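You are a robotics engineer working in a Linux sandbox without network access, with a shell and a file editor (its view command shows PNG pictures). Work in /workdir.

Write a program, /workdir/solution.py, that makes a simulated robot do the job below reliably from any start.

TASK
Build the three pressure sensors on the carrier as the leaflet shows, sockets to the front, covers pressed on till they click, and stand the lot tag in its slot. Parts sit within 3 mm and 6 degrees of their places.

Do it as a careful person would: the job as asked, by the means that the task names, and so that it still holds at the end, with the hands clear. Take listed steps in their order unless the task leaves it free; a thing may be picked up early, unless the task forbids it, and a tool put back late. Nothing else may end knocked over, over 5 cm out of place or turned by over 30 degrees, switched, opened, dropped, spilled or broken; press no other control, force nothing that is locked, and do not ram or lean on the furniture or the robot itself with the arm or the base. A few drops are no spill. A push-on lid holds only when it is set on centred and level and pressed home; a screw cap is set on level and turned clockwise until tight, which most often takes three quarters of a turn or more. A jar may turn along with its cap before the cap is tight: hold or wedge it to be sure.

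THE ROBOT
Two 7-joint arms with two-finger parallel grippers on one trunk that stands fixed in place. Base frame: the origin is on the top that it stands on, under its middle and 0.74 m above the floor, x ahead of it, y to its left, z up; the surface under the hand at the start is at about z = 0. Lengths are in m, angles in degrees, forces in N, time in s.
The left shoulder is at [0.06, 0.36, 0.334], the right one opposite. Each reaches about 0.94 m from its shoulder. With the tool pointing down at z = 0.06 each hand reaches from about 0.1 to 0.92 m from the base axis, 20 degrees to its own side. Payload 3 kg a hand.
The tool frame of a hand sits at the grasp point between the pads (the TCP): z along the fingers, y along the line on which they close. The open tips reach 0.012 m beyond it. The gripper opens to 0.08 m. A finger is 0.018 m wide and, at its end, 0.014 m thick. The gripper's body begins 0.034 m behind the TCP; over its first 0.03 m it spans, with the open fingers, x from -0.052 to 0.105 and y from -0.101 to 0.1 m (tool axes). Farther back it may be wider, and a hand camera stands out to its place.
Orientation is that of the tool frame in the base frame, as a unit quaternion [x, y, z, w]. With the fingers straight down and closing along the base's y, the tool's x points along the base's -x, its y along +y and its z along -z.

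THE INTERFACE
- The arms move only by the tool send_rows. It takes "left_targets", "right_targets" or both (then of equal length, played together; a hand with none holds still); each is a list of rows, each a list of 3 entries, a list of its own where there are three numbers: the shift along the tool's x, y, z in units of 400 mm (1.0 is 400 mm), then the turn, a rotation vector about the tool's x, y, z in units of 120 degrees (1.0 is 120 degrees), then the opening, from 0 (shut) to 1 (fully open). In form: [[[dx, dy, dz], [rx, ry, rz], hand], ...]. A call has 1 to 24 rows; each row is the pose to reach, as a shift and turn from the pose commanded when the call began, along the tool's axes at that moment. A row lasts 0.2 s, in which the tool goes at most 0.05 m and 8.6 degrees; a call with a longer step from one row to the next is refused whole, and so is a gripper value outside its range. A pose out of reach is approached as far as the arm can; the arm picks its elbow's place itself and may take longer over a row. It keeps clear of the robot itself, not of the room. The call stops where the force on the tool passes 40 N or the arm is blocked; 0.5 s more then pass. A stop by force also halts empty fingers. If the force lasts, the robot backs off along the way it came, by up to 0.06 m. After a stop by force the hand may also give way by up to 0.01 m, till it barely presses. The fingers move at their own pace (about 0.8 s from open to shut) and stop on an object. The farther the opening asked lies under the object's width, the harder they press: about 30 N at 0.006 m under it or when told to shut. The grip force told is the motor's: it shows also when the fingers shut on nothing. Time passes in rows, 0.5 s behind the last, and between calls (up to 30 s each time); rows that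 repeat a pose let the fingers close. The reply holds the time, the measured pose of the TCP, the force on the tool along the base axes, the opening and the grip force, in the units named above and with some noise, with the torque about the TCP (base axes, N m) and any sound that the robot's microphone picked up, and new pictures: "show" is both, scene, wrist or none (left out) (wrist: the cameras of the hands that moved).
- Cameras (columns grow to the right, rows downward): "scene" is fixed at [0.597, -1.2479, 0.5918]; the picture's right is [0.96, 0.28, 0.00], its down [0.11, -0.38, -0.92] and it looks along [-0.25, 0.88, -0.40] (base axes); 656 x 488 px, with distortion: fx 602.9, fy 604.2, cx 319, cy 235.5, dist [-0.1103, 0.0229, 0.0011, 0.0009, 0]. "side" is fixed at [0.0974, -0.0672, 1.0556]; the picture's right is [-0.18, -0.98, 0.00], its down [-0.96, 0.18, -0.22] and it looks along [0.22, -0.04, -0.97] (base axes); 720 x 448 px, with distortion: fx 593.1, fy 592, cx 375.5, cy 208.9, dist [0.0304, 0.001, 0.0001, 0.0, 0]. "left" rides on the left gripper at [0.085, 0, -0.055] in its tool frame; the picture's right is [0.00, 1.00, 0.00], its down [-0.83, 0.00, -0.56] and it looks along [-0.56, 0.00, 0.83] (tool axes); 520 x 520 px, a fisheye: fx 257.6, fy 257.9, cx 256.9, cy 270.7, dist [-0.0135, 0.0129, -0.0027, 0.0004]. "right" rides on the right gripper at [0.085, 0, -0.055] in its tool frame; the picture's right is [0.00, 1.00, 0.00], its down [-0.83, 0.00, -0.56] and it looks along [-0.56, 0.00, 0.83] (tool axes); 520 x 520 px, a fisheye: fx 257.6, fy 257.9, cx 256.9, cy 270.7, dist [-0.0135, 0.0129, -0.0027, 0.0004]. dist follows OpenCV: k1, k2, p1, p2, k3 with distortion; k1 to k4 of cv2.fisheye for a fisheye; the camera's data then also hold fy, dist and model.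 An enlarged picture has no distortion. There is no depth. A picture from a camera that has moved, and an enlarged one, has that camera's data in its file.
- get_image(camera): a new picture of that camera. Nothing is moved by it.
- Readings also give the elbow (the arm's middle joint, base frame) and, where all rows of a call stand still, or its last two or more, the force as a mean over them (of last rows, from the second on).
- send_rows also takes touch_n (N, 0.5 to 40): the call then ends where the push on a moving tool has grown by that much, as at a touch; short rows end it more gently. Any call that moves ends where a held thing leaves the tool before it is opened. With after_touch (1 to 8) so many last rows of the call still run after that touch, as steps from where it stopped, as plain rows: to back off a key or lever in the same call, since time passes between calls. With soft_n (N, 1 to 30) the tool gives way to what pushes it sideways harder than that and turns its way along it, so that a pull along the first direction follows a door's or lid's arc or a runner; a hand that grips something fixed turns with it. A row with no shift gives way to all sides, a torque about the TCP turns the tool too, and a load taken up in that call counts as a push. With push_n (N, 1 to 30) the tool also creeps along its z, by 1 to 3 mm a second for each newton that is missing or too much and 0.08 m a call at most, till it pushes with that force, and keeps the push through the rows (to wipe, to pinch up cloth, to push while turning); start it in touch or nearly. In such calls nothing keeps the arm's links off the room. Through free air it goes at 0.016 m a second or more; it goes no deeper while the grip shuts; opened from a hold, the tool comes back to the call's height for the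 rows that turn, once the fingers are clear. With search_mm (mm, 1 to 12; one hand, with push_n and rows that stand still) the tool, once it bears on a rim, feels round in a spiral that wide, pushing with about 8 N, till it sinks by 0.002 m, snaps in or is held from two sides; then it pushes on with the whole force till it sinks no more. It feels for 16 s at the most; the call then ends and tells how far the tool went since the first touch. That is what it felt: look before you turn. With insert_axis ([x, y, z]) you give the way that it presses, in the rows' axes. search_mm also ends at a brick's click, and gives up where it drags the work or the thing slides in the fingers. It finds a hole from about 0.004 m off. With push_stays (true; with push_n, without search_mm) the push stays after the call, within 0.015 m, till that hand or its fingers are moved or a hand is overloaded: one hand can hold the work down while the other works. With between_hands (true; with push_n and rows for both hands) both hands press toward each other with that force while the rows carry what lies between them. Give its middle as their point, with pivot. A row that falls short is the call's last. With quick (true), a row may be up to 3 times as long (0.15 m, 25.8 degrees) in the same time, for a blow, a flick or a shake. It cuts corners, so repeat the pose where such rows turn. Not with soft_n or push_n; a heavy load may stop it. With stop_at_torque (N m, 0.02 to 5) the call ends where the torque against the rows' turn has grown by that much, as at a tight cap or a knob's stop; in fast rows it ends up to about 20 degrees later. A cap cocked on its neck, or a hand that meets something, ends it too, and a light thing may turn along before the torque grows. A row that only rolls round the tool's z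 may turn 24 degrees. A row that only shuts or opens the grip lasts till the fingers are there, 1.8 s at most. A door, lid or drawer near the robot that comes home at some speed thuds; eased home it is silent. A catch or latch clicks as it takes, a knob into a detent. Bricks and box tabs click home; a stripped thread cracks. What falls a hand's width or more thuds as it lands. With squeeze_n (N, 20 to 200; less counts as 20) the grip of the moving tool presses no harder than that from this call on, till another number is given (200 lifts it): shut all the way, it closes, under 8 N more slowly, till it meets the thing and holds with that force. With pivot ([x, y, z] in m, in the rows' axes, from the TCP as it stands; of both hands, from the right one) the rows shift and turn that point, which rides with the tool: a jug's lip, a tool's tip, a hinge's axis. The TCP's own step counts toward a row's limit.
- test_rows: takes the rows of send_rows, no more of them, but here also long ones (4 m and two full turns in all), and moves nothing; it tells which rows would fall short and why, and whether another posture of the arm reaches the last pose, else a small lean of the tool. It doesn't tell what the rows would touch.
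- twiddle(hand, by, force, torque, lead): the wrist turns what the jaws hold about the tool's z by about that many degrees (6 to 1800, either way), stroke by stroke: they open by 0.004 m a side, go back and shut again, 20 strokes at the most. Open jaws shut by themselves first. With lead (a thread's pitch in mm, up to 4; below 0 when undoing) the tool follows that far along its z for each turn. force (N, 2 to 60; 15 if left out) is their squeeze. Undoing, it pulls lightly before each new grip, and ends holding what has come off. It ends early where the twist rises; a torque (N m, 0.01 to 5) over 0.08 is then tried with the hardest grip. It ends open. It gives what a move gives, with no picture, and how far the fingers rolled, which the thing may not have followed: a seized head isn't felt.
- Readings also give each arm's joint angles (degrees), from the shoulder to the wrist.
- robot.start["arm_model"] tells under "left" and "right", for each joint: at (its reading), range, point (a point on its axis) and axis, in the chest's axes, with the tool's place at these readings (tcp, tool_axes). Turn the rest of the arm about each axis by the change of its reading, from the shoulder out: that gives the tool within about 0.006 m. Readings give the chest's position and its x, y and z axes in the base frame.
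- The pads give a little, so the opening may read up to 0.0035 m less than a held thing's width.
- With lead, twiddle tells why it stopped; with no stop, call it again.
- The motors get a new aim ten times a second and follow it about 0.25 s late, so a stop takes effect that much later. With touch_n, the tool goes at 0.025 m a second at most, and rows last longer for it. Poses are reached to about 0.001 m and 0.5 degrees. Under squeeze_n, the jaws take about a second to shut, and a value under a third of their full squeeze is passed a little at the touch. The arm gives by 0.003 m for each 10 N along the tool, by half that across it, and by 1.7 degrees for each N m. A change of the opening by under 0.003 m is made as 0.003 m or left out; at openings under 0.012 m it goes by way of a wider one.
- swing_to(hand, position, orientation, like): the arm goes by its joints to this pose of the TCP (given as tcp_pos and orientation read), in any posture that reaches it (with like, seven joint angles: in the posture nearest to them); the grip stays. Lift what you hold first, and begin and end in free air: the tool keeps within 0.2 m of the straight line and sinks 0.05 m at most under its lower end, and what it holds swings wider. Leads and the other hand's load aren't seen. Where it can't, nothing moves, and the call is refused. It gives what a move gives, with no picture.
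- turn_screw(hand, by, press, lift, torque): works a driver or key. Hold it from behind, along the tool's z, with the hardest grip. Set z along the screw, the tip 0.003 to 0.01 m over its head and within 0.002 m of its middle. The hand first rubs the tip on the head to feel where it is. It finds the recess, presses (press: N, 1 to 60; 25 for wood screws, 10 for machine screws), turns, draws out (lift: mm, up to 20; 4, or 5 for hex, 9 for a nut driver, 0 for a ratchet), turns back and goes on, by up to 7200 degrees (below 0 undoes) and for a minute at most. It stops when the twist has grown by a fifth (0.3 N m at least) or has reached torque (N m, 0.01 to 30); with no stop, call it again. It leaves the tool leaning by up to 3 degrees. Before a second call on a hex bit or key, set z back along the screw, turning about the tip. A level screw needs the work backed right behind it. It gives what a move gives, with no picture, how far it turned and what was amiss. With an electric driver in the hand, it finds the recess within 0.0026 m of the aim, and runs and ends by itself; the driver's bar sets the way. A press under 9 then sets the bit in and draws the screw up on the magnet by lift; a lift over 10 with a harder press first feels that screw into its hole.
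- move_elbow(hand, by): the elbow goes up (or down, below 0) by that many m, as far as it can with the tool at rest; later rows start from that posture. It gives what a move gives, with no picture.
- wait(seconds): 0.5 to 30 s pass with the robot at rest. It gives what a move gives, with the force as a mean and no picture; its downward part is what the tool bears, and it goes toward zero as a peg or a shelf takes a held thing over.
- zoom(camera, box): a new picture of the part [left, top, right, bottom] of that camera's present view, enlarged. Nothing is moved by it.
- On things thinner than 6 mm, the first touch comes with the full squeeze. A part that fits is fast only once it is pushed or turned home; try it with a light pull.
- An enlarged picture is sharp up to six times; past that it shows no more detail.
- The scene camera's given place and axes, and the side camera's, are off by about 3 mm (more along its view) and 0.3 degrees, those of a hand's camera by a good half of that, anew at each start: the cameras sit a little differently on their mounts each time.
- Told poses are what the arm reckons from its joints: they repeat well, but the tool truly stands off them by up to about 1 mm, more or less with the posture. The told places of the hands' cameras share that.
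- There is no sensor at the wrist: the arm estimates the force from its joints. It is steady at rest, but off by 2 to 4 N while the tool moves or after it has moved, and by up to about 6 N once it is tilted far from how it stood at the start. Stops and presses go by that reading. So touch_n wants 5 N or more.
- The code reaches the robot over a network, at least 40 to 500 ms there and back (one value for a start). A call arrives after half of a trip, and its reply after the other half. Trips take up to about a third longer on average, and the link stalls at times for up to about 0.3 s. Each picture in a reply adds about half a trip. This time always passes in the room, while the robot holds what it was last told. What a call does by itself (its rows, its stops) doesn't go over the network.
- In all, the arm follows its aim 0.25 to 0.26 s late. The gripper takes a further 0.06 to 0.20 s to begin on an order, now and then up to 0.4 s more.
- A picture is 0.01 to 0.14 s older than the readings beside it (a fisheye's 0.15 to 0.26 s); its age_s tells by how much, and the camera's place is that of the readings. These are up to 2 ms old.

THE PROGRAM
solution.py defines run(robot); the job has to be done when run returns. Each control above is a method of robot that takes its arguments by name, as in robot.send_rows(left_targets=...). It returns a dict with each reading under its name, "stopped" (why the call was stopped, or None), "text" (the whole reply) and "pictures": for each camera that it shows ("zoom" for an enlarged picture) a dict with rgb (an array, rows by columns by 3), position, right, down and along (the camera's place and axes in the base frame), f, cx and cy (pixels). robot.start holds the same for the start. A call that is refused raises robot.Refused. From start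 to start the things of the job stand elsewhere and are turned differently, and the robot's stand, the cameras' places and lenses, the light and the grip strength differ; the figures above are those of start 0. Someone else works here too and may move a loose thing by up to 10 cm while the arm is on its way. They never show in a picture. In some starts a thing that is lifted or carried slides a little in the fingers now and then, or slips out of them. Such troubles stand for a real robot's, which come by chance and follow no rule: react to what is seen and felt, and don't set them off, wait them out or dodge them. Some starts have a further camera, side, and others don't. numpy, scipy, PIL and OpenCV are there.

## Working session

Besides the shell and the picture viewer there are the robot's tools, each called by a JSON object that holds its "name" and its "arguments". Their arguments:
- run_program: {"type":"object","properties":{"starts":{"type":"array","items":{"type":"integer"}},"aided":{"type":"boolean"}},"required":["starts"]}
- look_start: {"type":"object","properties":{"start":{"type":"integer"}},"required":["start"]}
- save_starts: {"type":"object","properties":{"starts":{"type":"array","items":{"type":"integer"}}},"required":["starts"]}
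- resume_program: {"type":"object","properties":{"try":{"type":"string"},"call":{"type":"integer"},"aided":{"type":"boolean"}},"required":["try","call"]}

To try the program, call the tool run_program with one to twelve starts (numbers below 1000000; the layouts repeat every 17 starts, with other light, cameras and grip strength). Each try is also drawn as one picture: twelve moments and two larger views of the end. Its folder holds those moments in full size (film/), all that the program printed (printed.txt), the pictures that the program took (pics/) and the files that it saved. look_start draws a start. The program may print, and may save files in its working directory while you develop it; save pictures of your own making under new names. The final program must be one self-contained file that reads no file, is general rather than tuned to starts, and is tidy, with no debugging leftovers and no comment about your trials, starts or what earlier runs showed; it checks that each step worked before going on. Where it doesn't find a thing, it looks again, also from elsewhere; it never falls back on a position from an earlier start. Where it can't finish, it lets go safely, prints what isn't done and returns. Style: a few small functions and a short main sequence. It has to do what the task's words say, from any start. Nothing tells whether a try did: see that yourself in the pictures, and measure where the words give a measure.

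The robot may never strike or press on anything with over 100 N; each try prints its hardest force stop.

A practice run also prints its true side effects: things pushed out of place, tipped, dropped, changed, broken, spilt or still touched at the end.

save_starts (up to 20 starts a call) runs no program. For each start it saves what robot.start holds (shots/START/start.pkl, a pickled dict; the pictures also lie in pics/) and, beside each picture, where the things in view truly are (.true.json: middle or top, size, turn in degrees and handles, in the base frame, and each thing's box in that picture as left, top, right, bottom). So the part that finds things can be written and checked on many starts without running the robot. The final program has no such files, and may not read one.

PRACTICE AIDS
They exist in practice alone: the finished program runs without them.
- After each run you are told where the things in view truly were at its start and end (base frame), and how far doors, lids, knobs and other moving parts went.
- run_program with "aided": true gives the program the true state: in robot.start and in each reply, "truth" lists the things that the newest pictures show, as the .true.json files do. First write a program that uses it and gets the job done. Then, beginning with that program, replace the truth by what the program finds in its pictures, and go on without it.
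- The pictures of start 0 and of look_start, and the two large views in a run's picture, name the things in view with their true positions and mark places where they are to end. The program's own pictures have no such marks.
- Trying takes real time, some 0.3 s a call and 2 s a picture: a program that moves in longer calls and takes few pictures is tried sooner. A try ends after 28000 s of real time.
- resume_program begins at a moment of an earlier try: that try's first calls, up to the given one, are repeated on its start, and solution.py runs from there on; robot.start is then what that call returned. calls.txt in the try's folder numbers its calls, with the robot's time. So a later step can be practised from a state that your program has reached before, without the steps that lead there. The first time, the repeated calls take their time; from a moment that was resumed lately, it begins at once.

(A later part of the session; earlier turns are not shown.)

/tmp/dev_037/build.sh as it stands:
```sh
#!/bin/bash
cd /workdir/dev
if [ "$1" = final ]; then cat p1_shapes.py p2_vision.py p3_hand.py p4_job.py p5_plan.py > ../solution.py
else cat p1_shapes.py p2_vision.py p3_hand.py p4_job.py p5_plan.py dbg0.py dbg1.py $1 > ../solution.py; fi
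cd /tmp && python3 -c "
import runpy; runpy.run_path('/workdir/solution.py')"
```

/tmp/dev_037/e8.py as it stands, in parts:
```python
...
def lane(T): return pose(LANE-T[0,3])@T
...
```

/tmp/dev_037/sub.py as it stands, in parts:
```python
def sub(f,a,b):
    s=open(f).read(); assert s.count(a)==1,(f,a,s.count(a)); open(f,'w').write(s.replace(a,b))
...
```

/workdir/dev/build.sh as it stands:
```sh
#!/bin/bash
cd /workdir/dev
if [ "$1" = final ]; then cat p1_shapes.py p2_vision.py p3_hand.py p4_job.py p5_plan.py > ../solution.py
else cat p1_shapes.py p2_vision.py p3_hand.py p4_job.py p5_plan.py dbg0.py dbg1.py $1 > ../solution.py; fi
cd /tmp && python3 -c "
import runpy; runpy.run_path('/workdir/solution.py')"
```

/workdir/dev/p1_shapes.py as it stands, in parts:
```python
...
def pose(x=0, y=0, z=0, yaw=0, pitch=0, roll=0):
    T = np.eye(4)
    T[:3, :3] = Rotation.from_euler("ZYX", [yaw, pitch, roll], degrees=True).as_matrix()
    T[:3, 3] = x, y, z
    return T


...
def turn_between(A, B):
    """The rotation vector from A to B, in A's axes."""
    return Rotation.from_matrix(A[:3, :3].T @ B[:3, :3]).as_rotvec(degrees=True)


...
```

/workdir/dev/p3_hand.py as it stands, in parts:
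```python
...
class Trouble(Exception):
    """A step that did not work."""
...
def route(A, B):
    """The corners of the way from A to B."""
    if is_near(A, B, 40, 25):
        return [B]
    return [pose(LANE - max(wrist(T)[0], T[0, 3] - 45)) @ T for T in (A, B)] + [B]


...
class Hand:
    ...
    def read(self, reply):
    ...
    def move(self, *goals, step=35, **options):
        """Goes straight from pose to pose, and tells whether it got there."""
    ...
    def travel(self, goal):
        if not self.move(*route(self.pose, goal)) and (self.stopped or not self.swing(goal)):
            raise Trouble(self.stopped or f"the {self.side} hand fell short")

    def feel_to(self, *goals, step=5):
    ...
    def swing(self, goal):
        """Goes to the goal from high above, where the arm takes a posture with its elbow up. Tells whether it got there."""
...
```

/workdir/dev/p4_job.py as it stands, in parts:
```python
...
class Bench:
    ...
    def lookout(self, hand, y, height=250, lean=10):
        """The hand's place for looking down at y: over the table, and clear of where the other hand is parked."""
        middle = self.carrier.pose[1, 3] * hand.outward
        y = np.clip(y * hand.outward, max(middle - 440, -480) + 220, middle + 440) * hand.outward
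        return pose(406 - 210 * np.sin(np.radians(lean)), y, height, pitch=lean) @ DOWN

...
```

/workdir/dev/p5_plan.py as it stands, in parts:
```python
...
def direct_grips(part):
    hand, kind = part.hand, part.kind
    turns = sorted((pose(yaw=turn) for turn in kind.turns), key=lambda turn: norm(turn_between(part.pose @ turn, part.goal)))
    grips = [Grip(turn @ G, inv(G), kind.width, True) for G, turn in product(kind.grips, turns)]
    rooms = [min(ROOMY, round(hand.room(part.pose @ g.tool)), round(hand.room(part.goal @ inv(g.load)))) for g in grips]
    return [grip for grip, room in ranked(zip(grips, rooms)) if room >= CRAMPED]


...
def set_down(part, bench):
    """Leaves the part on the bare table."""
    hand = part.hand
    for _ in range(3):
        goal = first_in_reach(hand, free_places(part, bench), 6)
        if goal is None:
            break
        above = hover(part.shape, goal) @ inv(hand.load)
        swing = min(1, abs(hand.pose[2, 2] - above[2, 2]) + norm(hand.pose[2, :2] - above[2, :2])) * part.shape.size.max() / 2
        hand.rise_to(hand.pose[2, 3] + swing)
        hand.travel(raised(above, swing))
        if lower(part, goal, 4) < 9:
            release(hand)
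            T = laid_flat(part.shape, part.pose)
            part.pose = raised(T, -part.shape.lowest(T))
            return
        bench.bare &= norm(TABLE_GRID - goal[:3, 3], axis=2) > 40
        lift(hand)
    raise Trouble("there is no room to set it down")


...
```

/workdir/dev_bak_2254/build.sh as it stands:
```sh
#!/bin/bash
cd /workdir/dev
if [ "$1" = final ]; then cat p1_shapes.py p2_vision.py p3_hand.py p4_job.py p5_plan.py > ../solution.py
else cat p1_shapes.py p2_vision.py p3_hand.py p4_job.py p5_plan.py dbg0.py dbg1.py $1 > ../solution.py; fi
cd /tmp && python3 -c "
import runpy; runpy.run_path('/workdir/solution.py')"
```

{"name": "run_program", "arguments": {"starts": [15,16,0,12], "aided": true}}

```text
start 15: the program ran to its end; ended at 1118 s after 695 calls; force stops 0; side effects: none; picture: runs/044_start15/film.png
truly, at the start (base frame, m): lot tag middle [0.42, -0.3, 0.027], turned -121.0 degrees; white sensor housing middle [0.238, 0.407, 0.014], turned -110.0 degrees; pressure cell middle [0.33, -0.164, 0.01], turned -121.0 degrees; red sensor board middle [0.325, -0.329, 0.02], turned -121.0 degrees; black sensor housing middle [0.262, 0.499, 0.014], turned -112.0 degrees; pressure cell middle [0.294, -0.224, 0.01], turned -121.0 degrees; green sensor board middle [0.401, -0.202, 0.02], turned -121.0 degrees; blue sensor housing middle [0.246, 0.295, 0.014], turned -98.0 degrees; pressure cell middle [0.257, -0.284, 0.01], turned -121.0 degrees; yellow sensor board middle [0.363, -0.266, 0.02], turned -121.0 degrees; white sensor cover middle [0.402, 0.529, 0.005], turned -98.0 degrees; black sensor cover middle [0.412, 0.24, 0.005], turned -78.0 degrees; blue sensor cover middle [0.433, 0.377, 0.005], turned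 -78.0 degrees; leaflet middle [0.593, 0.157, 0.133], turned -91.0 degrees; sensor parts holder middle [0.343, -0.254, 0.008], turned -121.0 degrees
truly, at the end (base frame, m): lot tag middle [0.285, -0.054, 0.029], turned 0.0 degrees; white sensor housing middle [0.278, 0.185, 0.022], turned -90.0 degrees; pressure cell middle [0.285, 0.186, 0.016], turned -120.0 degrees; red sensor board middle [0.285, 0.185, 0.028], turned -90.0 degrees; black sensor housing middle [0.278, 0.095, 0.022], turned -90.0 degrees; pressure cell middle [0.285, 0.094, 0.016], turned -119.0 degrees; green sensor board middle [0.285, 0.095, 0.028], turned -90.0 degrees; blue sensor housing middle [0.278, 0.005, 0.022], turned -90.0 degrees; pressure cell middle [0.285, 0.006, 0.016], turned -131.0 degrees; yellow sensor board middle [0.285, 0.005, 0.028], turned -90.0 degrees; white sensor cover middle [0.285, 0.185, 0.034], turned -90.0 degrees; black sensor cover middle [0.285, 0.095, 0.034], turned -90.0 degrees; blue sensor cover middle [0.285, 0.005, 0.034], turned -90.0 degrees; sensor parts holder middle [0.343, -0.254, 0.008], turned -121.0 degrees
cell of the black housing: it slipped out of the fingers
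yellow board: it slipped out of the fingers
lot tag: it slipped out of the fingers

start 16: the program ran to its end; ended at 2267 s after 1278 calls; force stops 2, the hardest at 44 N; side effects: none; picture: runs/044_start16/film.png
truly, at the start (base frame, m): lot tag middle [0.426, -0.438, 0.027], turned -74.0 degrees; white sensor housing middle [0.155, 0.225, 0.014], turned -89.0 degrees; pressure cell middle [0.265, -0.411, 0.01], turned -74.0 degrees; red sensor board middle [0.382, -0.528, 0.02], turned -74.0 degrees; black sensor housing middle [0.239, 0.315, 0.014], turned -128.0 degrees; pressure cell middle [0.284, -0.479, 0.01], turned -74.0 degrees; green sensor board middle [0.342, -0.385, 0.02], turned -74.0 degrees; blue sensor housing middle [0.246, 0.125, 0.014], turned -118.0 degrees; pressure cell middle [0.303, -0.546, 0.01], turned -74.0 degrees; yellow sensor board middle [0.362, -0.457, 0.02], turned -74.0 degrees; white sensor cover middle [0.365, 0.309, 0.005], turned -96.0 degrees; black sensor cover middle [0.397, 0.057, 0.005], turned -125.0 degrees; blue sensor cover middle [0.373, 0.172, 0.005], turned -78.0 degrees; leaflet middle [0.607, -0.008, 0.133], turned -81.0 degrees; sensor parts holder middle [0.34, -0.463, 0.008], turned -74.0 degrees
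truly, at the end (base frame, m): lot tag middle [0.541, -0.244, 0.021], turned -160.0 degrees; white sensor housing middle [0.278, -0.014, 0.022], turned -90.0 degrees; pressure cell middle [0.285, -0.014, 0.016], turned -103.0 degrees; red sensor board middle [0.285, -0.014, 0.028], turned -90.0 degrees; black sensor housing middle [0.278, -0.105, 0.022], turned -90.0 degrees; pressure cell middle [0.285, -0.105, 0.016], turned 16.0 degrees; green sensor board middle [0.286, -0.104, 0.028], turned -90.0 degrees; blue sensor housing middle [0.278, -0.195, 0.022], turned -90.0 degrees; pressure cell middle [0.286, -0.195, 0.016], turned 0.0 degrees; yellow sensor board middle [0.285, -0.194, 0.028], turned -90.0 degrees; white sensor cover middle [0.285, -0.014, 0.034], turned -90.0 degrees; black sensor cover middle [0.285, -0.105, 0.034], turned -90.0 degrees; blue sensor cover middle [0.285, -0.195, 0.034], turned -90.0 degrees; sensor parts holder middle [0.339, -0.463, 0.008], turned -74.0 degrees; leaflet middle [0.607, -0.004, 0.133], turned -81.0 degrees
blue housing: it slipped out of the fingers
white housing: it slipped out of the fingers
cell of the white housing: it slipped out of the fingers
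cell of the black housing: the fingers missed it
cell of the black housing: the right hand fell short
cell of the blue housing: it slipped out of the fingers
cell of the blue housing: there was no room to grip it
cell of the blue housing: there was no room to grip it
cell of the blue housing: there was no room to grip it
cell of the blue housing: there was no room to grip it
cell of the blue housing: there was no room to grip it
cell of the blue housing: there was no room to grip it
cell of the blue housing: there was no room to grip it
cell of the blue housing: there was no room to grip it
red board: it slipped out of the fingers
green board: it slipped out of the fingers
black cover: it slipped out of the fingers
blue cover: it slipped out of the fingers
lot tag: it slipped out of the fingers
lot tag: it is not where it was seen
lot tag: the right hand fell short
lot tag: there is no room to set it down
lot tag: there is no room to set it down
lot tag: there is no room to set it down
lot tag: there is no room to set it down
lot tag: there is no room to set it down
lot tag: there is no room to set it down
lot tag: there is no room to set it down
GAVE UP the lot tag could not be put in

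start 0: the program ran to its end; ended at 1055 s after 643 calls; force stops 0; side effects: none; picture: runs/044_start0/film.png
truly, at the start (base frame, m): lot tag middle [0.478, -0.402, 0.027], turned -89.0 degrees; white sensor housing middle [0.271, 0.202, 0.014], turned -97.0 degrees; pressure cell middle [0.329, -0.336, 0.01], turned -89.0 degrees; red sensor board middle [0.413, -0.478, 0.02], turned -89.0 degrees; black sensor housing middle [0.161, 0.237, 0.014], turned -118.0 degrees; pressure cell middle [0.33, -0.406, 0.01], turned -89.0 degrees; green sensor board middle [0.409, -0.33, 0.02], turned -89.0 degrees; blue sensor housing middle [0.149, 0.034, 0.014], turned -105.0 degrees; pressure cell middle [0.332, -0.476, 0.01], turned -89.0 degrees; yellow sensor board middle [0.411, -0.404, 0.02], turned -89.0 degrees; white sensor cover middle [0.404, 0.28, 0.005], turned -90.0 degrees; black sensor cover middle [0.306, 0.088, 0.005], turned -89.0 degrees; blue sensor cover middle [0.388, 0.182, 0.005], turned -92.0 degrees; leaflet middle [0.638, -0.168, 0.133], turned -89.0 degrees; sensor parts holder middle [0.388, -0.404, 0.008], turned -89.0 degrees
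truly, at the end (base frame, m): lot tag middle [0.285, -0.254, 0.029], turned 0.0 degrees; white sensor housing middle [0.278, -0.015, 0.022], turned -90.0 degrees; pressure cell middle [0.285, -0.015, 0.016], turned -89.0 degrees; red sensor board middle [0.285, -0.015, 0.028], turned -90.0 degrees; black sensor housing middle [0.278, -0.105, 0.022], turned -90.0 degrees; pressure cell middle [0.285, -0.105, 0.016], turned -50.0 degrees; green sensor board middle [0.285, -0.105, 0.028], turned -90.0 degrees; blue sensor housing middle [0.278, -0.195, 0.022], turned -90.0 degrees; pressure cell middle [0.285, -0.195, 0.016], turned -90.0 degrees; yellow sensor board middle [0.284, -0.196, 0.028], turned -90.0 degrees; white sensor cover middle [0.285, -0.015, 0.034], turned -90.0 degrees; black sensor cover middle [0.285, -0.105, 0.034], turned -90.0 degrees; blue sensor cover middle [0.285, -0.195, 0.034], turned -90.0 degrees; sensor parts holder middle [0.388, -0.405, 0.008], turned -89.0 degrees
blue housing: it slipped out of the fingers
cell of the white housing: it slipped out of the fingers
cell of the black housing: it slipped out of the fingers
cell of the black housing: it slipped out of the fingers
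red board: it slipped out of the fingers
green board: it slipped out of the fingers
black cover: it slipped out of the fingers
blue cover: it slipped out of the fingers
lot tag: it slipped out of the fingers

start 12: the program ran to its end; ended at 1158 s after 705 calls; force stops 0; side effects: none; picture: runs/044_start12/film.png
truly, at the start (base frame, m): lot tag middle [0.397, -0.23, 0.027], turned -63.0 degrees; white sensor housing middle [0.248, 0.409, 0.014], turned -85.0 degrees; pressure cell middle [0.233, -0.234, 0.01], turned -63.0 degrees; red sensor board middle [0.37, -0.326, 0.02], turned -63.0 degrees; black sensor housing middle [0.287, 0.521, 0.014], turned -71.0 degrees; pressure cell middle [0.265, -0.297, 0.01], turned -63.0 degrees; green sensor board middle [0.304, -0.194, 0.02], turned -63.0 degrees; blue sensor housing middle [0.138, 0.177, 0.014], turned -104.0 degrees; pressure cell middle [0.296, -0.359, 0.01], turned -63.0 degrees; yellow sensor board middle [0.337, -0.26, 0.02], turned -63.0 degrees; white sensor cover middle [0.422, 0.499, 0.005], turned -88.0 degrees; black sensor cover middle [0.42, 0.297, 0.005], turned -81.0 degrees; blue sensor cover middle [0.398, 0.403, 0.005], turned -66.0 degrees; leaflet middle [0.615, 0.036, 0.133], turned -84.0 degrees; sensor parts holder middle [0.317, -0.271, 0.008], turned -63.0 degrees
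truly, at the end (base frame, m): lot tag middle [0.285, -0.054, 0.029], turned 0.0 degrees; white sensor housing middle [0.278, 0.185, 0.022], turned -90.0 degrees; pressure cell middle [0.285, 0.185, 0.016], turned -79.0 degrees; red sensor board middle [0.285, 0.186, 0.028], turned -90.0 degrees; black sensor housing middle [0.278, 0.095, 0.022], turned -90.0 degrees; pressure cell middle [0.285, 0.095, 0.016], turned -77.0 degrees; green sensor board middle [0.285, 0.096, 0.028], turned -90.0 degrees; blue sensor housing middle [0.278, 0.005, 0.022], turned -90.0 degrees; pressure cell middle [0.285, 0.005, 0.016], turned -62.0 degrees; yellow sensor board middle [0.284, 0.005, 0.028], turned -90.0 degrees; white sensor cover middle [0.285, 0.185, 0.034], turned -90.0 degrees; black sensor cover middle [0.285, 0.095, 0.034], turned -90.0 degrees; blue sensor cover middle [0.285, 0.005, 0.034], turned -90.0 degrees; sensor parts holder middle [0.316, -0.271, 0.008], turned -63.0 degrees
blue housing: it slipped out of the fingers
cell of the white housing: it slipped out of the fingers
cell of the black housing: it slipped out of the fingers
cell of the blue housing: it slipped out of the fingers
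cell of the blue housing: it slipped out of the fingers
red board: it slipped out of the fingers
green board: it slipped out of the fingers
yellow board: it slipped out of the fingers
white cover: it slipped out of the fingers
blue cover: it slipped out of the fingers
lot tag: it slipped out of the fingers
```

```bash
cd /workdir; python3 dev/rep.py 044
```

```text
== 044_start0 t 1055s elbow max|y| [ 215 -411  617] c313 min z [ 270 -140  451] c274
  
  c56 FELL blue hous r0/0:1.8 . . . 
  c143 FELL cell white r0/0:0.91 . 
  c187 FELL cell black r96/180:0.0 r180/180:0.66 O106 
  c224 SLIP r180/180:0.72 O101 r91/90:0.62 O13 . . 
  c339 FELL red board r113/24:0.02 r24/24:0.97 O2 . 
  c407 FELL green board r0/0:1.29 . . . 
  c508 FELL black cover . 
  c537 FELL blue cover r11/11:0.82 . 
  c603 FELL lot tag r0/1:0.53 . 
  cpu 249 wall 944
== 044_start12 t 1158s elbow max|y| [ 275 -523  516] c409 min z [ 335 -512  423] c413
  
  c55 FELL blue hous r0/0:1.93 . . . O4 
  c146 FELL cell white r0/0:0.99 . O4 
  c194 FELL cell black r0/0:1.06 . O3 
  c240 FELL cell blue r0/0:1.28 O3 
  c285 SLIP . 
  c301 FELL red board r180/0:0.18 r1/0:1.44 . 
  c353 FELL green board r179/0:0.74 O50 r179/180:0.69 O46 r0/0:1.12 . 
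  c457 FELL yellow board r39/39:0.56 O4 . 
  c533 FELL white cover . . 
  c590 FELL blue cover . 
  c616 FELL lot tag r90/90:0.51 O90 r90/90:0.53 O7 . 
  cpu 257 wall 1004
== 044_start15 t 1118s elbow max|y| [ -53 -447  626] c225 min z [ 342 -283  479] c651
  . . . . 
  c145 FELL cell black r118/0:-0.0 r90/0:0.02 r90/0:0.01 r94/0:0.03 r90/0:0.02 r41/0:0.0 r64/0:0.01 r90/0:0.04 r90/0:0.07 r44/0:0.01 r2/0:0.0 r90/0:0.04 r1/0:0.0 r95/0:0.07 r0/0:0.03 r0/0:1.1 . O4 . O2 . . 
  c417 FELL yellow board . . . . 
  c523 FELL lot tag r90/90:0.39 r0/90:0.02 r90/90:0.01 r13/90:0.0 r80/90:-0.0 r90/90:0.34 r15/90:0.01 r106/90:0.0 O90 r90/90:0.45 O7 O0 . 
  cpu 274 wall 1000
== 044_start16 t 2267s elbow max|y| [ 260 -502  549] c908 min z [247 -92 333] c261
  
  c56 FELL blue hous r13/13:1.23 . . 
  c125 FELL white hous . O4 O4 
  c150 FELL cell white r90/0:-0.0 r0/0:1.08 O4 . O3 [c234 take the fingers missed it] r1/0:1.0 [c261 put_in the right hand fell short] r1/0:1.08 . 
  c317 FELL cell blue r90/90:0.53 [c349 send_rows STOP stopped in row 3 (right hand): the force on the tool passed its limit at 44 N (the readings are] [c349 SLIDE True right [ 274 -194   42   90    0    0]] [c349 take there was no room to grip it] r89/90:0.6 [c381 SLIDE True right [ 274 -194   42   90    0    0]] [c381 take there was no room to grip it] r90/90:0.53 [c413 SLIDE True right [ 278 -194   43   90    0    0]] [c413 take there was no room to grip it] r90/90:0.48 [c440 SLIDE False right [ 369 -193  250    0    0   10]] [c440 take there was no room to grip it] r90/90:0.54 [c465 SLIDE False right [ 369 -194  250    0    0   10]] [c465 take there was no room to grip it] r90/90:0.5 [c495 SLIDE True right [ 281 -193   43   90    1    0]] [c495 take there was no room to grip it] r0/13:0.51 [c522 SLIDE False right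 [ 370 -195  249    0    0   10]] [c522 take there was no room to grip it] r18/13:0.48 [c552 send_rows STOP stopped in row 11 (right hand): the force on the tool passed its limit at 40 N (the readings ar] [c552 SLIDE True right [ 294 -192   36   90    0    0]] [c552 take there was no room to grip it] . 
  c571 FELL red board r127/0:-0.0 r0/0:1.38 . 
  c623 FELL green board r90/0:-0.0 r0/0:1.21 . . . 
  c731 FELL black cover . 
  c754 FELL blue cover r1/0:1.09 . 
  c810 FELL lot tag r96/95:0.44 O92 r90/90:0.36 r69/90:0.0 r125/90:0.0 r89/90:0.43 O11 O0 [c916 sight it is not where it was seen] r90/90:0.41 r90/90:0.41 r68/90:0.0 r90/90:0.39 r90/90:0.02 r0/90:0.01 O15 [c1016 put_in the right hand fell short] [c1048 set_down there is no room to set it down] [c1080 set_down there is no room to set it down] [c1112 set_down there is no room to set it down] [c1144 set_down there is no room to set it down] [c1176 set_down there is no room to set it down] [c1208 set_down there is no room to set it down] [c1240 set_down there is no room to set it down] [c1240 GAVE UP the lot tag could not be put in] [c1272 set_down there is no room to set it down] 
  cpu 767 wall 2073
```

```bash
cd /workdir; grep -nE "c(8[6-9][0-9]|9[0-9][0-9]|10[0-5][0-9]) " runs/044_start16/log.txt | cut -c1-230 | head -60
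```

```text
253:1901s c863  recog lot tag [ 284. -194.   22.] [ 273.  -205.3   20.4   11.3   27.3  -66. ] tilt 69 M 0.0 | est-true [-206.9  134.2   26. ] yaw 179.0 tilt 90
254:1924s c876  recog lot tag [568.  56.  26.] [ 578.6   86.2   44.   114.1   -5.8 -124.8] tilt 125 M 0.0 | est-true [ 82.3 400.3  30.1] yaw 179.0 tilt 90
255:1951s c894  recog lot tag [ 464. -288.   26.] [ 500.  -319.7    1.7  167.6   89.1  -11.8] tilt 89 M 0.43 | est-true [-1.   0.5  0.1] yaw 179.0 tilt 90
256:1951s c895  grip lot tag right OTHER land 11 tool [ 466 -319   15   -1    0  -20] w 50 70.0
257:1968s c898  sight lot tag [ 502.2 -319.6    1.6  167.1   89.1  -11.8] 0.72 | est-true [ 1.2  0.8 -0.1] yaw 179.0 tilt 90
258:1976s c902  took lot tag w 48.6 [ 27.2   0.  -24.7 179.9  69.    0.1]
259:1991s c908  lower  -1.2 [ 0.5 -0.3 -1.  -0.1 -0.7  0. ] tool [ 477 -333   33 -105    0   69] tilt 1 F [-1.8 -1.   0.3] True
260:1994s c911     test  hand would fall short: row 7, 8, 9 (row 7: joint 4, 5 at its end (1 is at the shoulder); short by 0.02 m
261:1994s c912     test  hand would fall short: row 7, 8, 9 (row 7: joint 5, 7 at its end (1 is at the shoulder); short by 0.013 
262:1994s c913  grip lot tag right OTHER land 0 tool [ 480 -320   36  -15    0    0] w 3 23.0
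263:2002s c916   ! sight it is not where it was seen
264:2002s c916  sight lot tag [ 480.3 -319.9    0.    74.8    0.     0. ] 0.39 | est-true [ 6.3 22.1 19. ] yaw 75.0 tilt 90
265:2002s c916  took lot tag w 22.5 None
266:2019s c931  recog lot tag [ 460. -340.   26.] [ 479.2 -320.8    1.5    2.8  -90.    72.4] tilt 90 M 0.41 | est-true [-0.2  0.9 -0.5] yaw 75.0 tilt 90
267:2037s c939  recog lot tag [ 480. -320.   29.] [ 479.5 -320.8    1.5 -160.9   90.   -56. ] tilt 90 M 0.41 | est-true [ 0.1  0.9 -0.5] yaw 75.0 tilt 90
268:2057s c947  recog lot tag [ 284. -194.   22.] [ 271.5 -205.    19.7   14.6   31.8  -63.8] tilt 68 M 0.0 | est-true [-202.5  156.4   25.6] yaw 75.0 tilt 90
269:2094s c970  recog lot tag [ 460. -308.   26.] [ 479.3 -320.8    1.5   -4.   -90.    79. ] tilt 90 M 0.39 | est-true [-0.1  0.9 -0.5] yaw 75.0 tilt 90
270:2115s c978  recog lot tag [196. 472.  26.] [158.6 489.   25.   -1.4   0.  -90. ] tilt 90 M 0.02 | est-true [-314.9  852.    23. ] yaw 75.0 tilt 90
271:2130s c986  recog lot tag [576.  20.  26.] [543.6  34.5  28.1 -84.1  -0.   -0. ] tilt 0 M 0.01 | est-true [ 69.6 376.5  47.1] yaw 75.0 tilt 90
272:2130s c987  grip lot tag right OTHER land 15 tool [ 470 -354   15   75    0  -20] w 50 62.0
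273:2142s c990  sight lot tag [ 479.5 -318.7    1.4   21.1  -90.    53.6] 0.82 | est-true [-0.   3.  -0.6] yaw 75.0 tilt 90
274:2149s c994  took lot tag w 48.6 [ 27.9   0.  -24.1   0.  -69.9   0. ]
275:2163s c1001  lower  2.5 [ 0.8 -0.   2.5 -0.   0.1  0. ] tool [ 493 -360   37    0    0   68] tilt 2 F [ 2.8 -3.  -0.8] True
276:2166s c1004  grip lot tag right direct tool [ 481 -360   41 -180    0   25] w 50 70
277:2176s c1008  sight lot tag [ 481.1 -359.    -0.1    0.3   -0.5    0.4] 0.94 | est-true [-0.1  0.8 -0.1] yaw 0.0 tilt 0
278:2184s c1012  took lot tag w 49.2 [ 18.    0.  -36.7  -0.2 -25.2  -0. ]
279:2190s c1016   ! put_in the right hand fell short
280:2191s c1018     test  hand would fall short: row 2, 3, 4, 5 (row 2: joint 5, 6 at its end (1 is at the shoulder); short by 0.1
281:2191s c1019     test  hand would fall short: row 2, 3, 4, 5 (row 2: joint 5, 6 at its end (1 is at the shoulder); short by 0.1
282:2191s c1020     test  hand would fall short: row 2, 3, 4, 5 (row 2: joint 5, 6 at its end (1 is at the shoulder); short by 0.1
283:2191s c1021     test  hand would fall short: row 2, 3, 4, 5 (row 2: joint 5, 6 at its end (1 is at the shoulder); short by 0.1
284:2191s c1022     test  hand would fall short: row 2, 3, 4, 5 (row 2: joint 5, 6 at its end (1 is at the shoulder); short by 0.1
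285:2191s c1023     test  hand would fall short: row 2, 3, 4, 5 (row 2: joint 5, 6 at its end (1 is at the shoulder); short by 0.1
286:2191s c1024     test  hand would fall short: row 2, 3, 4, 5 (row 2: joint 5, 6 at its end (1 is at the shoulder); short by 0.1
287:2191s c1025     test  hand would fall short: row 2, 3, 4, 5 (row 2: joint 5, 6 at its end (1 is at the shoulder); short by 0.1
288:2191s c1026     test  hand would fall short: row 2, 3, 4, 5 (row 2: joint 5, 6 at its end (1 is at the shoulder); short by 0.1
289:2191s c1027     test  hand would fall short: row 2, 3, 4, 5 (row 2: joint 5, 6 at its end (1 is at the shoulder); short by 0.1
290:2191s c1028     test  hand would fall short: row 2, 3, 4, 5 (row 2: joint 5, 6 at its end (1 is at the shoulder); short by 0.1
291:2191s c1029     test  hand would fall short: row 2, 3, 4, 5 (row 2: joint 5, 6 at its end (1 is at the shoulder); short by 0.1
292:2191s c1030     test  hand would fall short: row 2, 3, 4, 5 (row 2: joint 5, 6 at its end (1 is at the shoulder); short by 0.1
293:2191s c1031     test  hand would fall short: row 2, 3, 4, 5 (row 2: joint 5, 6 at its end (1 is at the shoulder); short by 0.1
294:2191s c1032     test  hand would fall short: row 2, 3, 4, 5 (row 2: joint 5, 6 at its end (1 is at the shoulder); short by 0.1
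295:2191s c1033     test  hand would fall short: row 2, 3, 4, 5 (row 2: joint 5, 6 at its end (1 is at the shoulder); short by 0.1
296:2191s c1034     test  hand would fall short: row 2, 3, 4, 5 (row 2: joint 5, 6 at its end (1 is at the shoulder); short by 0.1
297:2191s c1035     test  hand would fall short: row 2, 3, 4, 5 (row 2: joint 5, 6 at its end (1 is at the shoulder); short by 0.1
298:2191s c1036     test  hand would fall short: row 2, 3, 4, 5 (row 2: joint 5, 6 at its end (1 is at the shoulder); short by 0.1
299:2191s c1037     test  hand would fall short: row 2, 3, 4, 5 (row 2: joint 5, 6 at its end (1 is at the shoulder); short by 0.1
300:2191s c1038     test  hand would fall short: row 2, 3, 4, 5 (row 2: joint 5, 6 at its end (1 is at the shoulder); short by 0.1
301:2191s c1039     test  hand would fall short: row 2, 3, 4, 5 (row 2: joint 5, 6 at its end (1 is at the shoulder); short by 0.1
302:2191s c1040     test  hand would fall short: row 2, 3, 4, 5 (row 2: joint 5, 6 at its end (1 is at the shoulder); short by 0.1
303:2191s c1041     test  hand would fall short: row 2, 3, 4, 5 (row 2: joint 5, 6 at its end (1 is at the shoulder); short by 0.1
304:2191s c1042     test  hand would fall short: row 2, 3, 4, 5 (row 2: joint 5, 6 at its end (1 is at the shoulder); short by 0.1
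305:2191s c1043     test  hand would fall short: row 2, 3, 4, 5 (row 2: joint 5, 6 at its end (1 is at the shoulder); short by 0.1
306:2191s c1044     test  hand would fall short: row 2, 3, 4, 5 (row 2: joint 5, 6 at its end (1 is at the shoulder); short by 0.1
307:2191s c1045     test  hand would fall short: row 2, 3, 4, 5 (row 2: joint 5, 6 at its end (1 is at the shoulder); short by 0.1
308:2191s c1046     test  hand would fall short: row 2, 3, 4, 5 (row 2: joint 5, 6 at its end (1 is at the shoulder); short by 0.1
309:2191s c1047     test  hand would fall short: row 2, 3, 4, 5 (row 2: joint 5, 6 at its end (1 is at the shoulder); short by 0.1
310:2191s c1048     test  hand would fall short: row 2, 3, 4, 5 (row 2: joint 5, 6 at its end (1 is at the shoulder); short by 0.1
311:2191s c1048   ! set_down there is no room to set it down
312:2200s c1050     test  hand would fall short: row 2, 3, 4, 5 (row 2: joint 5, 6, 7 at its end (1 is at the shoulder); short by 
```

```bash
cd /workdir; grep -E " c(8[7-9][0-9]|90[0-9]|91[0-6]|100[0-9]|101[0-9]|102[0-9]|103[0-9]|104[0-8]) " runs/044_start16/trace.txt | grep -v test_rows | cut -c1-210 | head -70
```

```text
1922s c873 send r [370 -62 249   0  10   0] wr 456 elbow [  75 -336  659] side 8 [ 33 -10   8 142   9  56  36] [ 0. -1. -1.] 
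1929s c877 send r [370 -63 331   0  10   0] wr 456 elbow [  49 -358  660] side 7 [ 36 -16   5 135   8  69  37] [ 2. -3. -1.] 
1932s c878 swin r [ 369 -449  330    0   10    0] wr 355 elbow [ -49 -331  639] side 1 [-15 -35   0 150  -3  74 -14] [ 0. -1.  0.] 
1934s c879 send r [ 370 -450  250    0   10    0] wr 359 elbow [ -14 -341  652] side 0 [-15 -28   0 158  -3  60 -13] [ 0. -2. -1.] 
1937s c882 send r [ 369 -450  330    0   10    0] wr 357 elbow [ -47 -332  641] side -1 [-14 -35   0 150  -3  74 -14] [ 2. -2. -1.] 
1940s c883 swin r [370 117 329   0  10   0] wr 589 elbow [ 130 -262  637] side 0 [ 54   7   0 109   9  70  51] [ 1. -1. -0.] 
1941s c884 send r [370 116 251   0  10   0] wr 588 elbow [ 143 -243  627] side 1 [ 54  12   1 115   9  60  49] [ 2. -2. -1.] 
1945s c887 send r [ 369 -198  250    0   10    0] wr 382 elbow [  28 -408  654] side -30 [ 39 -24 -13 154  -1  58  28] [ 1. -1.  0.] 
1950s c891 send r [ 370 -378  250    0   10    0] wr 346 elbow [ -32 -439  637] side -83 [ 23 -34 -27 159 -16  63  10] [ 0. -3. -1.] 
1967s c896 send r [ 460 -319   71    0  -20    0] wr 329 elbow [ 224 -247  593] side 91 [ 55  28 -58 158 -58 -27  63] [ 0. -1. -1.] 
1970s c899 send r [ 461 -318   66   -1  -20    0] wr 331 elbow [ 230 -247  588] side 90 [ 53  29 -56 158 -54 -27  61] [-0. -2.  0.] 
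1973s c900 send r [ 468 -319   15   -1  -20    0] wr 338 elbow [ 274 -233  545] side 99 [ 44  38 -43 155 -40 -33  52] [ 0. -2.  0.] 
1974s c901 send r [ 468 -319   15   -1  -20    0] wr 338 elbow [ 273 -231  545] side 101 [ 44  38 -43 155 -40 -33  52] [ 0. -2.  0.] 
1976s c902 send r [ 468 -319   71   -1  -20    0] wr 339 elbow [ 224 -281  605] side 58 [ 45  22 -47 159 -46 -21  50] [ 0. -2. -0.] 
1977s c904 send r [ 469 -320   97   -1  -20    0] wr 338 elbow [ 194 -310  626] side 33 [ 46  14 -50 160 -48 -15  49] [ 0. -2. -2.] 
1984s c905 send r [ 477 -332  115 -106   68   -1] wr 399 elbow [ 208 -456  607] side -29 [-44  19  25 145  75  63  20] [-2. -0.  1.] 
1985s c906 send r [ 476 -333   90 -106   68    0] wr 398 elbow [ 224 -472  593] side -35 [-44  24  24 144  75  61  18] [-1. -1. -0.] 
1988s c907 send r [ 477 -332   43 -104   68    0] wr 401 elbow [ 255 -495  557] side -45 [-42  33  23 140  75  58  13] [-1. -1. -0.] 
1991s c908 send r [ 477 -333   33 -105   69    0] wr 399 elbow [ 260 -502  549] side -48 [-42  35  22 139  75  58  12] [-2. -1.  0.] STOP
1992s c909 send r [ 477 -333   33 -105   68    0] wr 399 elbow [ 260 -499  550] side -47 [-42  35  22 139  75  58  12] [-1. -1.  0.] 
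1994s c910 send r [ 472 -348   91 -105   68    0] wr 402 elbow [ 221 -474  593] side -31 [-44  24  22 144  73  63  18] [-2. -1.  0.] 
2000s c914 send r [ 481 -320   91  -15    0    0] wr 423 elbow [ 192 -377  632] side -28 [-23  10  26 152 -12  20  29] [ 1. -2. -1.] 
2161s c1000 send r [ 493 -360   42    0   68    0] wr 627 elbow [ 354 -270  444] side 89 [ 24  57 -28  91  16 107 -15] [ 3. -3. -2.] 
2163s c1001 send r [ 493 -360   37    0   68    0] wr 628 elbow [ 355 -271  441] side 88 [ 24  58 -28  91  16 106 -15] [ 3. -3. -1.] STOP
2164s c1002 send r [ 493 -360   37    0   68    0] wr 628 elbow [ 355 -271  441] side 88 [ 24  58 -28  91  16 106 -15] [ 3. -3. -1.] 
2166s c1003 send r [ 509 -360   91    0   68    0] wr 643 elbow [ 348 -276  465] side 83 [ 24  53 -29  89  14 112 -14] [ 3. -3. -1.] 
2172s c1005 send r [ 339 -359   94 -122   38  -27] wr 331 elbow [ 156 -373  645] side 30 [ 35   4 -53 162  55  56  46] [-1. -1.  1.] 
2175s c1006 send r [ 473 -359   96 -180   25    0] wr 324 elbow [ 193 -282  622] side 78 [ 49  15 -37 146 131   4  65] [-0. -2. -2.] 
2178s c1009 send r [ 473 -360   92  180   25    0] wr 323 elbow [ 196 -277  619] side 83 [ 50  16 -38 146 133   5  64] [ 0. -2. -1.] 
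2181s c1010 send r [ 481 -360   41 -180   26    0] wr 330 elbow [ 232 -235  582] side 125 [ 50  28 -38 142 140  14  60] [-1. -2. -1.] 
2183s c1011 send r [ 481 -360   41 -180   26    0] wr 330 elbow [ 232 -235  582] side 125 [ 50  28 -38 142 140  14  60] [-1. -2. -0.] 
2184s c1012 send r [ 480 -360   97 -180   26    0] wr 329 elbow [ 196 -281  619] side 79 [ 48  16 -36 145 131   4  64] [ 1. -1. -2.] 
2187s c1013 send r [ 405 -274   97  109   25    0] wr 360 elbow [ 199 -183  572] side 89 [ 64  30 -34 130 165 -32 118] [ 2. -3. -0.] 
2188s c1014 send r [ 406 -275  111  109   25    0] wr 359 elbow [ 191 -191  580] side 86 [ 65  28 -35 131 164 -33 118] [ 1. -3. -1.] 
2189s c1015 send r [ 406 -282  120  108   25    0] wr 355 elbow [ 189 -200  588] side 83 [ 65  26 -36 132 162 -33 118] [ 1. -2. -2.] 
2190s c1016 send r [ 424 -284  119  109   25   -1] wr 368 elbow [ 199 -198  582] side 84 [ 62  28 -35 129 162 -33 116] [ 1. -2. -2.] 
2191s c1017 send r [ 423 -285  127  108   25   -2] wr 364 elbow [ 191 -201  586] side 86 [ 64  27 -38 130 164 -33 115] [ 0. -4. -2.] 
```

```bash
cd /workdir/dev; python3 - <<'E'
exec(open('sub.py').read())
sub('p3_hand.py','''        if not self.move(*route(self.pose, goal)) and (self.stopped or not self.swing(goal)):
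            raise Trouble(self.stopped or f"the {self.side} hand fell short")
''','''        """Goes there by the lane. Where the arm falls short of that, it goes back and comes from high above."""
        start = self.pose
        if self.move(*route(start, goal)):
            return
        if not self.stopped:
            self.move(*route(self.pose, start))
        if self.stopped or not self.swing(goal):
            raise Trouble(self.stopped or f"the {self.side} hand fell short")
''')
sub('p5_plan.py','''    turns = sorted((pose(yaw=turn) for turn in kind.turns), key=lambda turn: norm(turn_between(part.pose @ turn, part.goal)))
''','''    turns = sorted((pose(yaw=turn) for turn in kind.turns),
                   key=lambda turn: sum(norm(turn_between(part.pose @ turn, T)) for T in (part.goal, pose())))
''')
sub('p5_plan.py','''        if goal is None:
            break
        above''','''        if goal is None:
            hand.swing(bench.lookout(hand, hand.pose[1, 3]))
            continue
        above''')
E
cat dbg0.py | head -60; grep -n "take\|come_over" dbg1.py | head
```

```text
# ======== debug
np.set_printoptions(suppress=True,precision=1,linewidth=200)
def ypr(T): return np.r_[T[:3,3],Rotation.from_matrix(T[:3,:3]).as_euler('ZYX',degrees=True)].round(1)
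def draw(view,items,name,scale=1.5,gain=1.2):
    im=cv2.resize((255*(view.camera['rgb'][...,::-1]/255.)**(1/gain)).astype(np.uint8),None,fx=scale,fy=scale,interpolation=cv2.INTER_CUBIC)
    for k,(sh,T) in enumerate(items):
        E=sh.outline(T,view.eye,view.screens+[i for i in items if i[1] is not T]); E=E[view.shows(E).all(1)]
        for a,b in ((view.project(E)+.5)*scale-.5)*16:
            cv2.line(im,tuple((a*.8+b*.2).astype(int)),tuple((a*.2+b*.8).astype(int)),[(0,255,0),(255,0,255),(0,255,255)][k%3],1,cv2.LINE_AA,4)
    cv2.imwrite(name+'.png',im[::-1,::-1])
65:_wrap('take',lambda r,p,t,s:_say(' took',p.name,'w',round(p.hand.width,1),p.hand.part and ypr(DOWN@p.hand.load)))
```

```bash
cd /workdir; dev/build.sh
```

```text
(no output)
```

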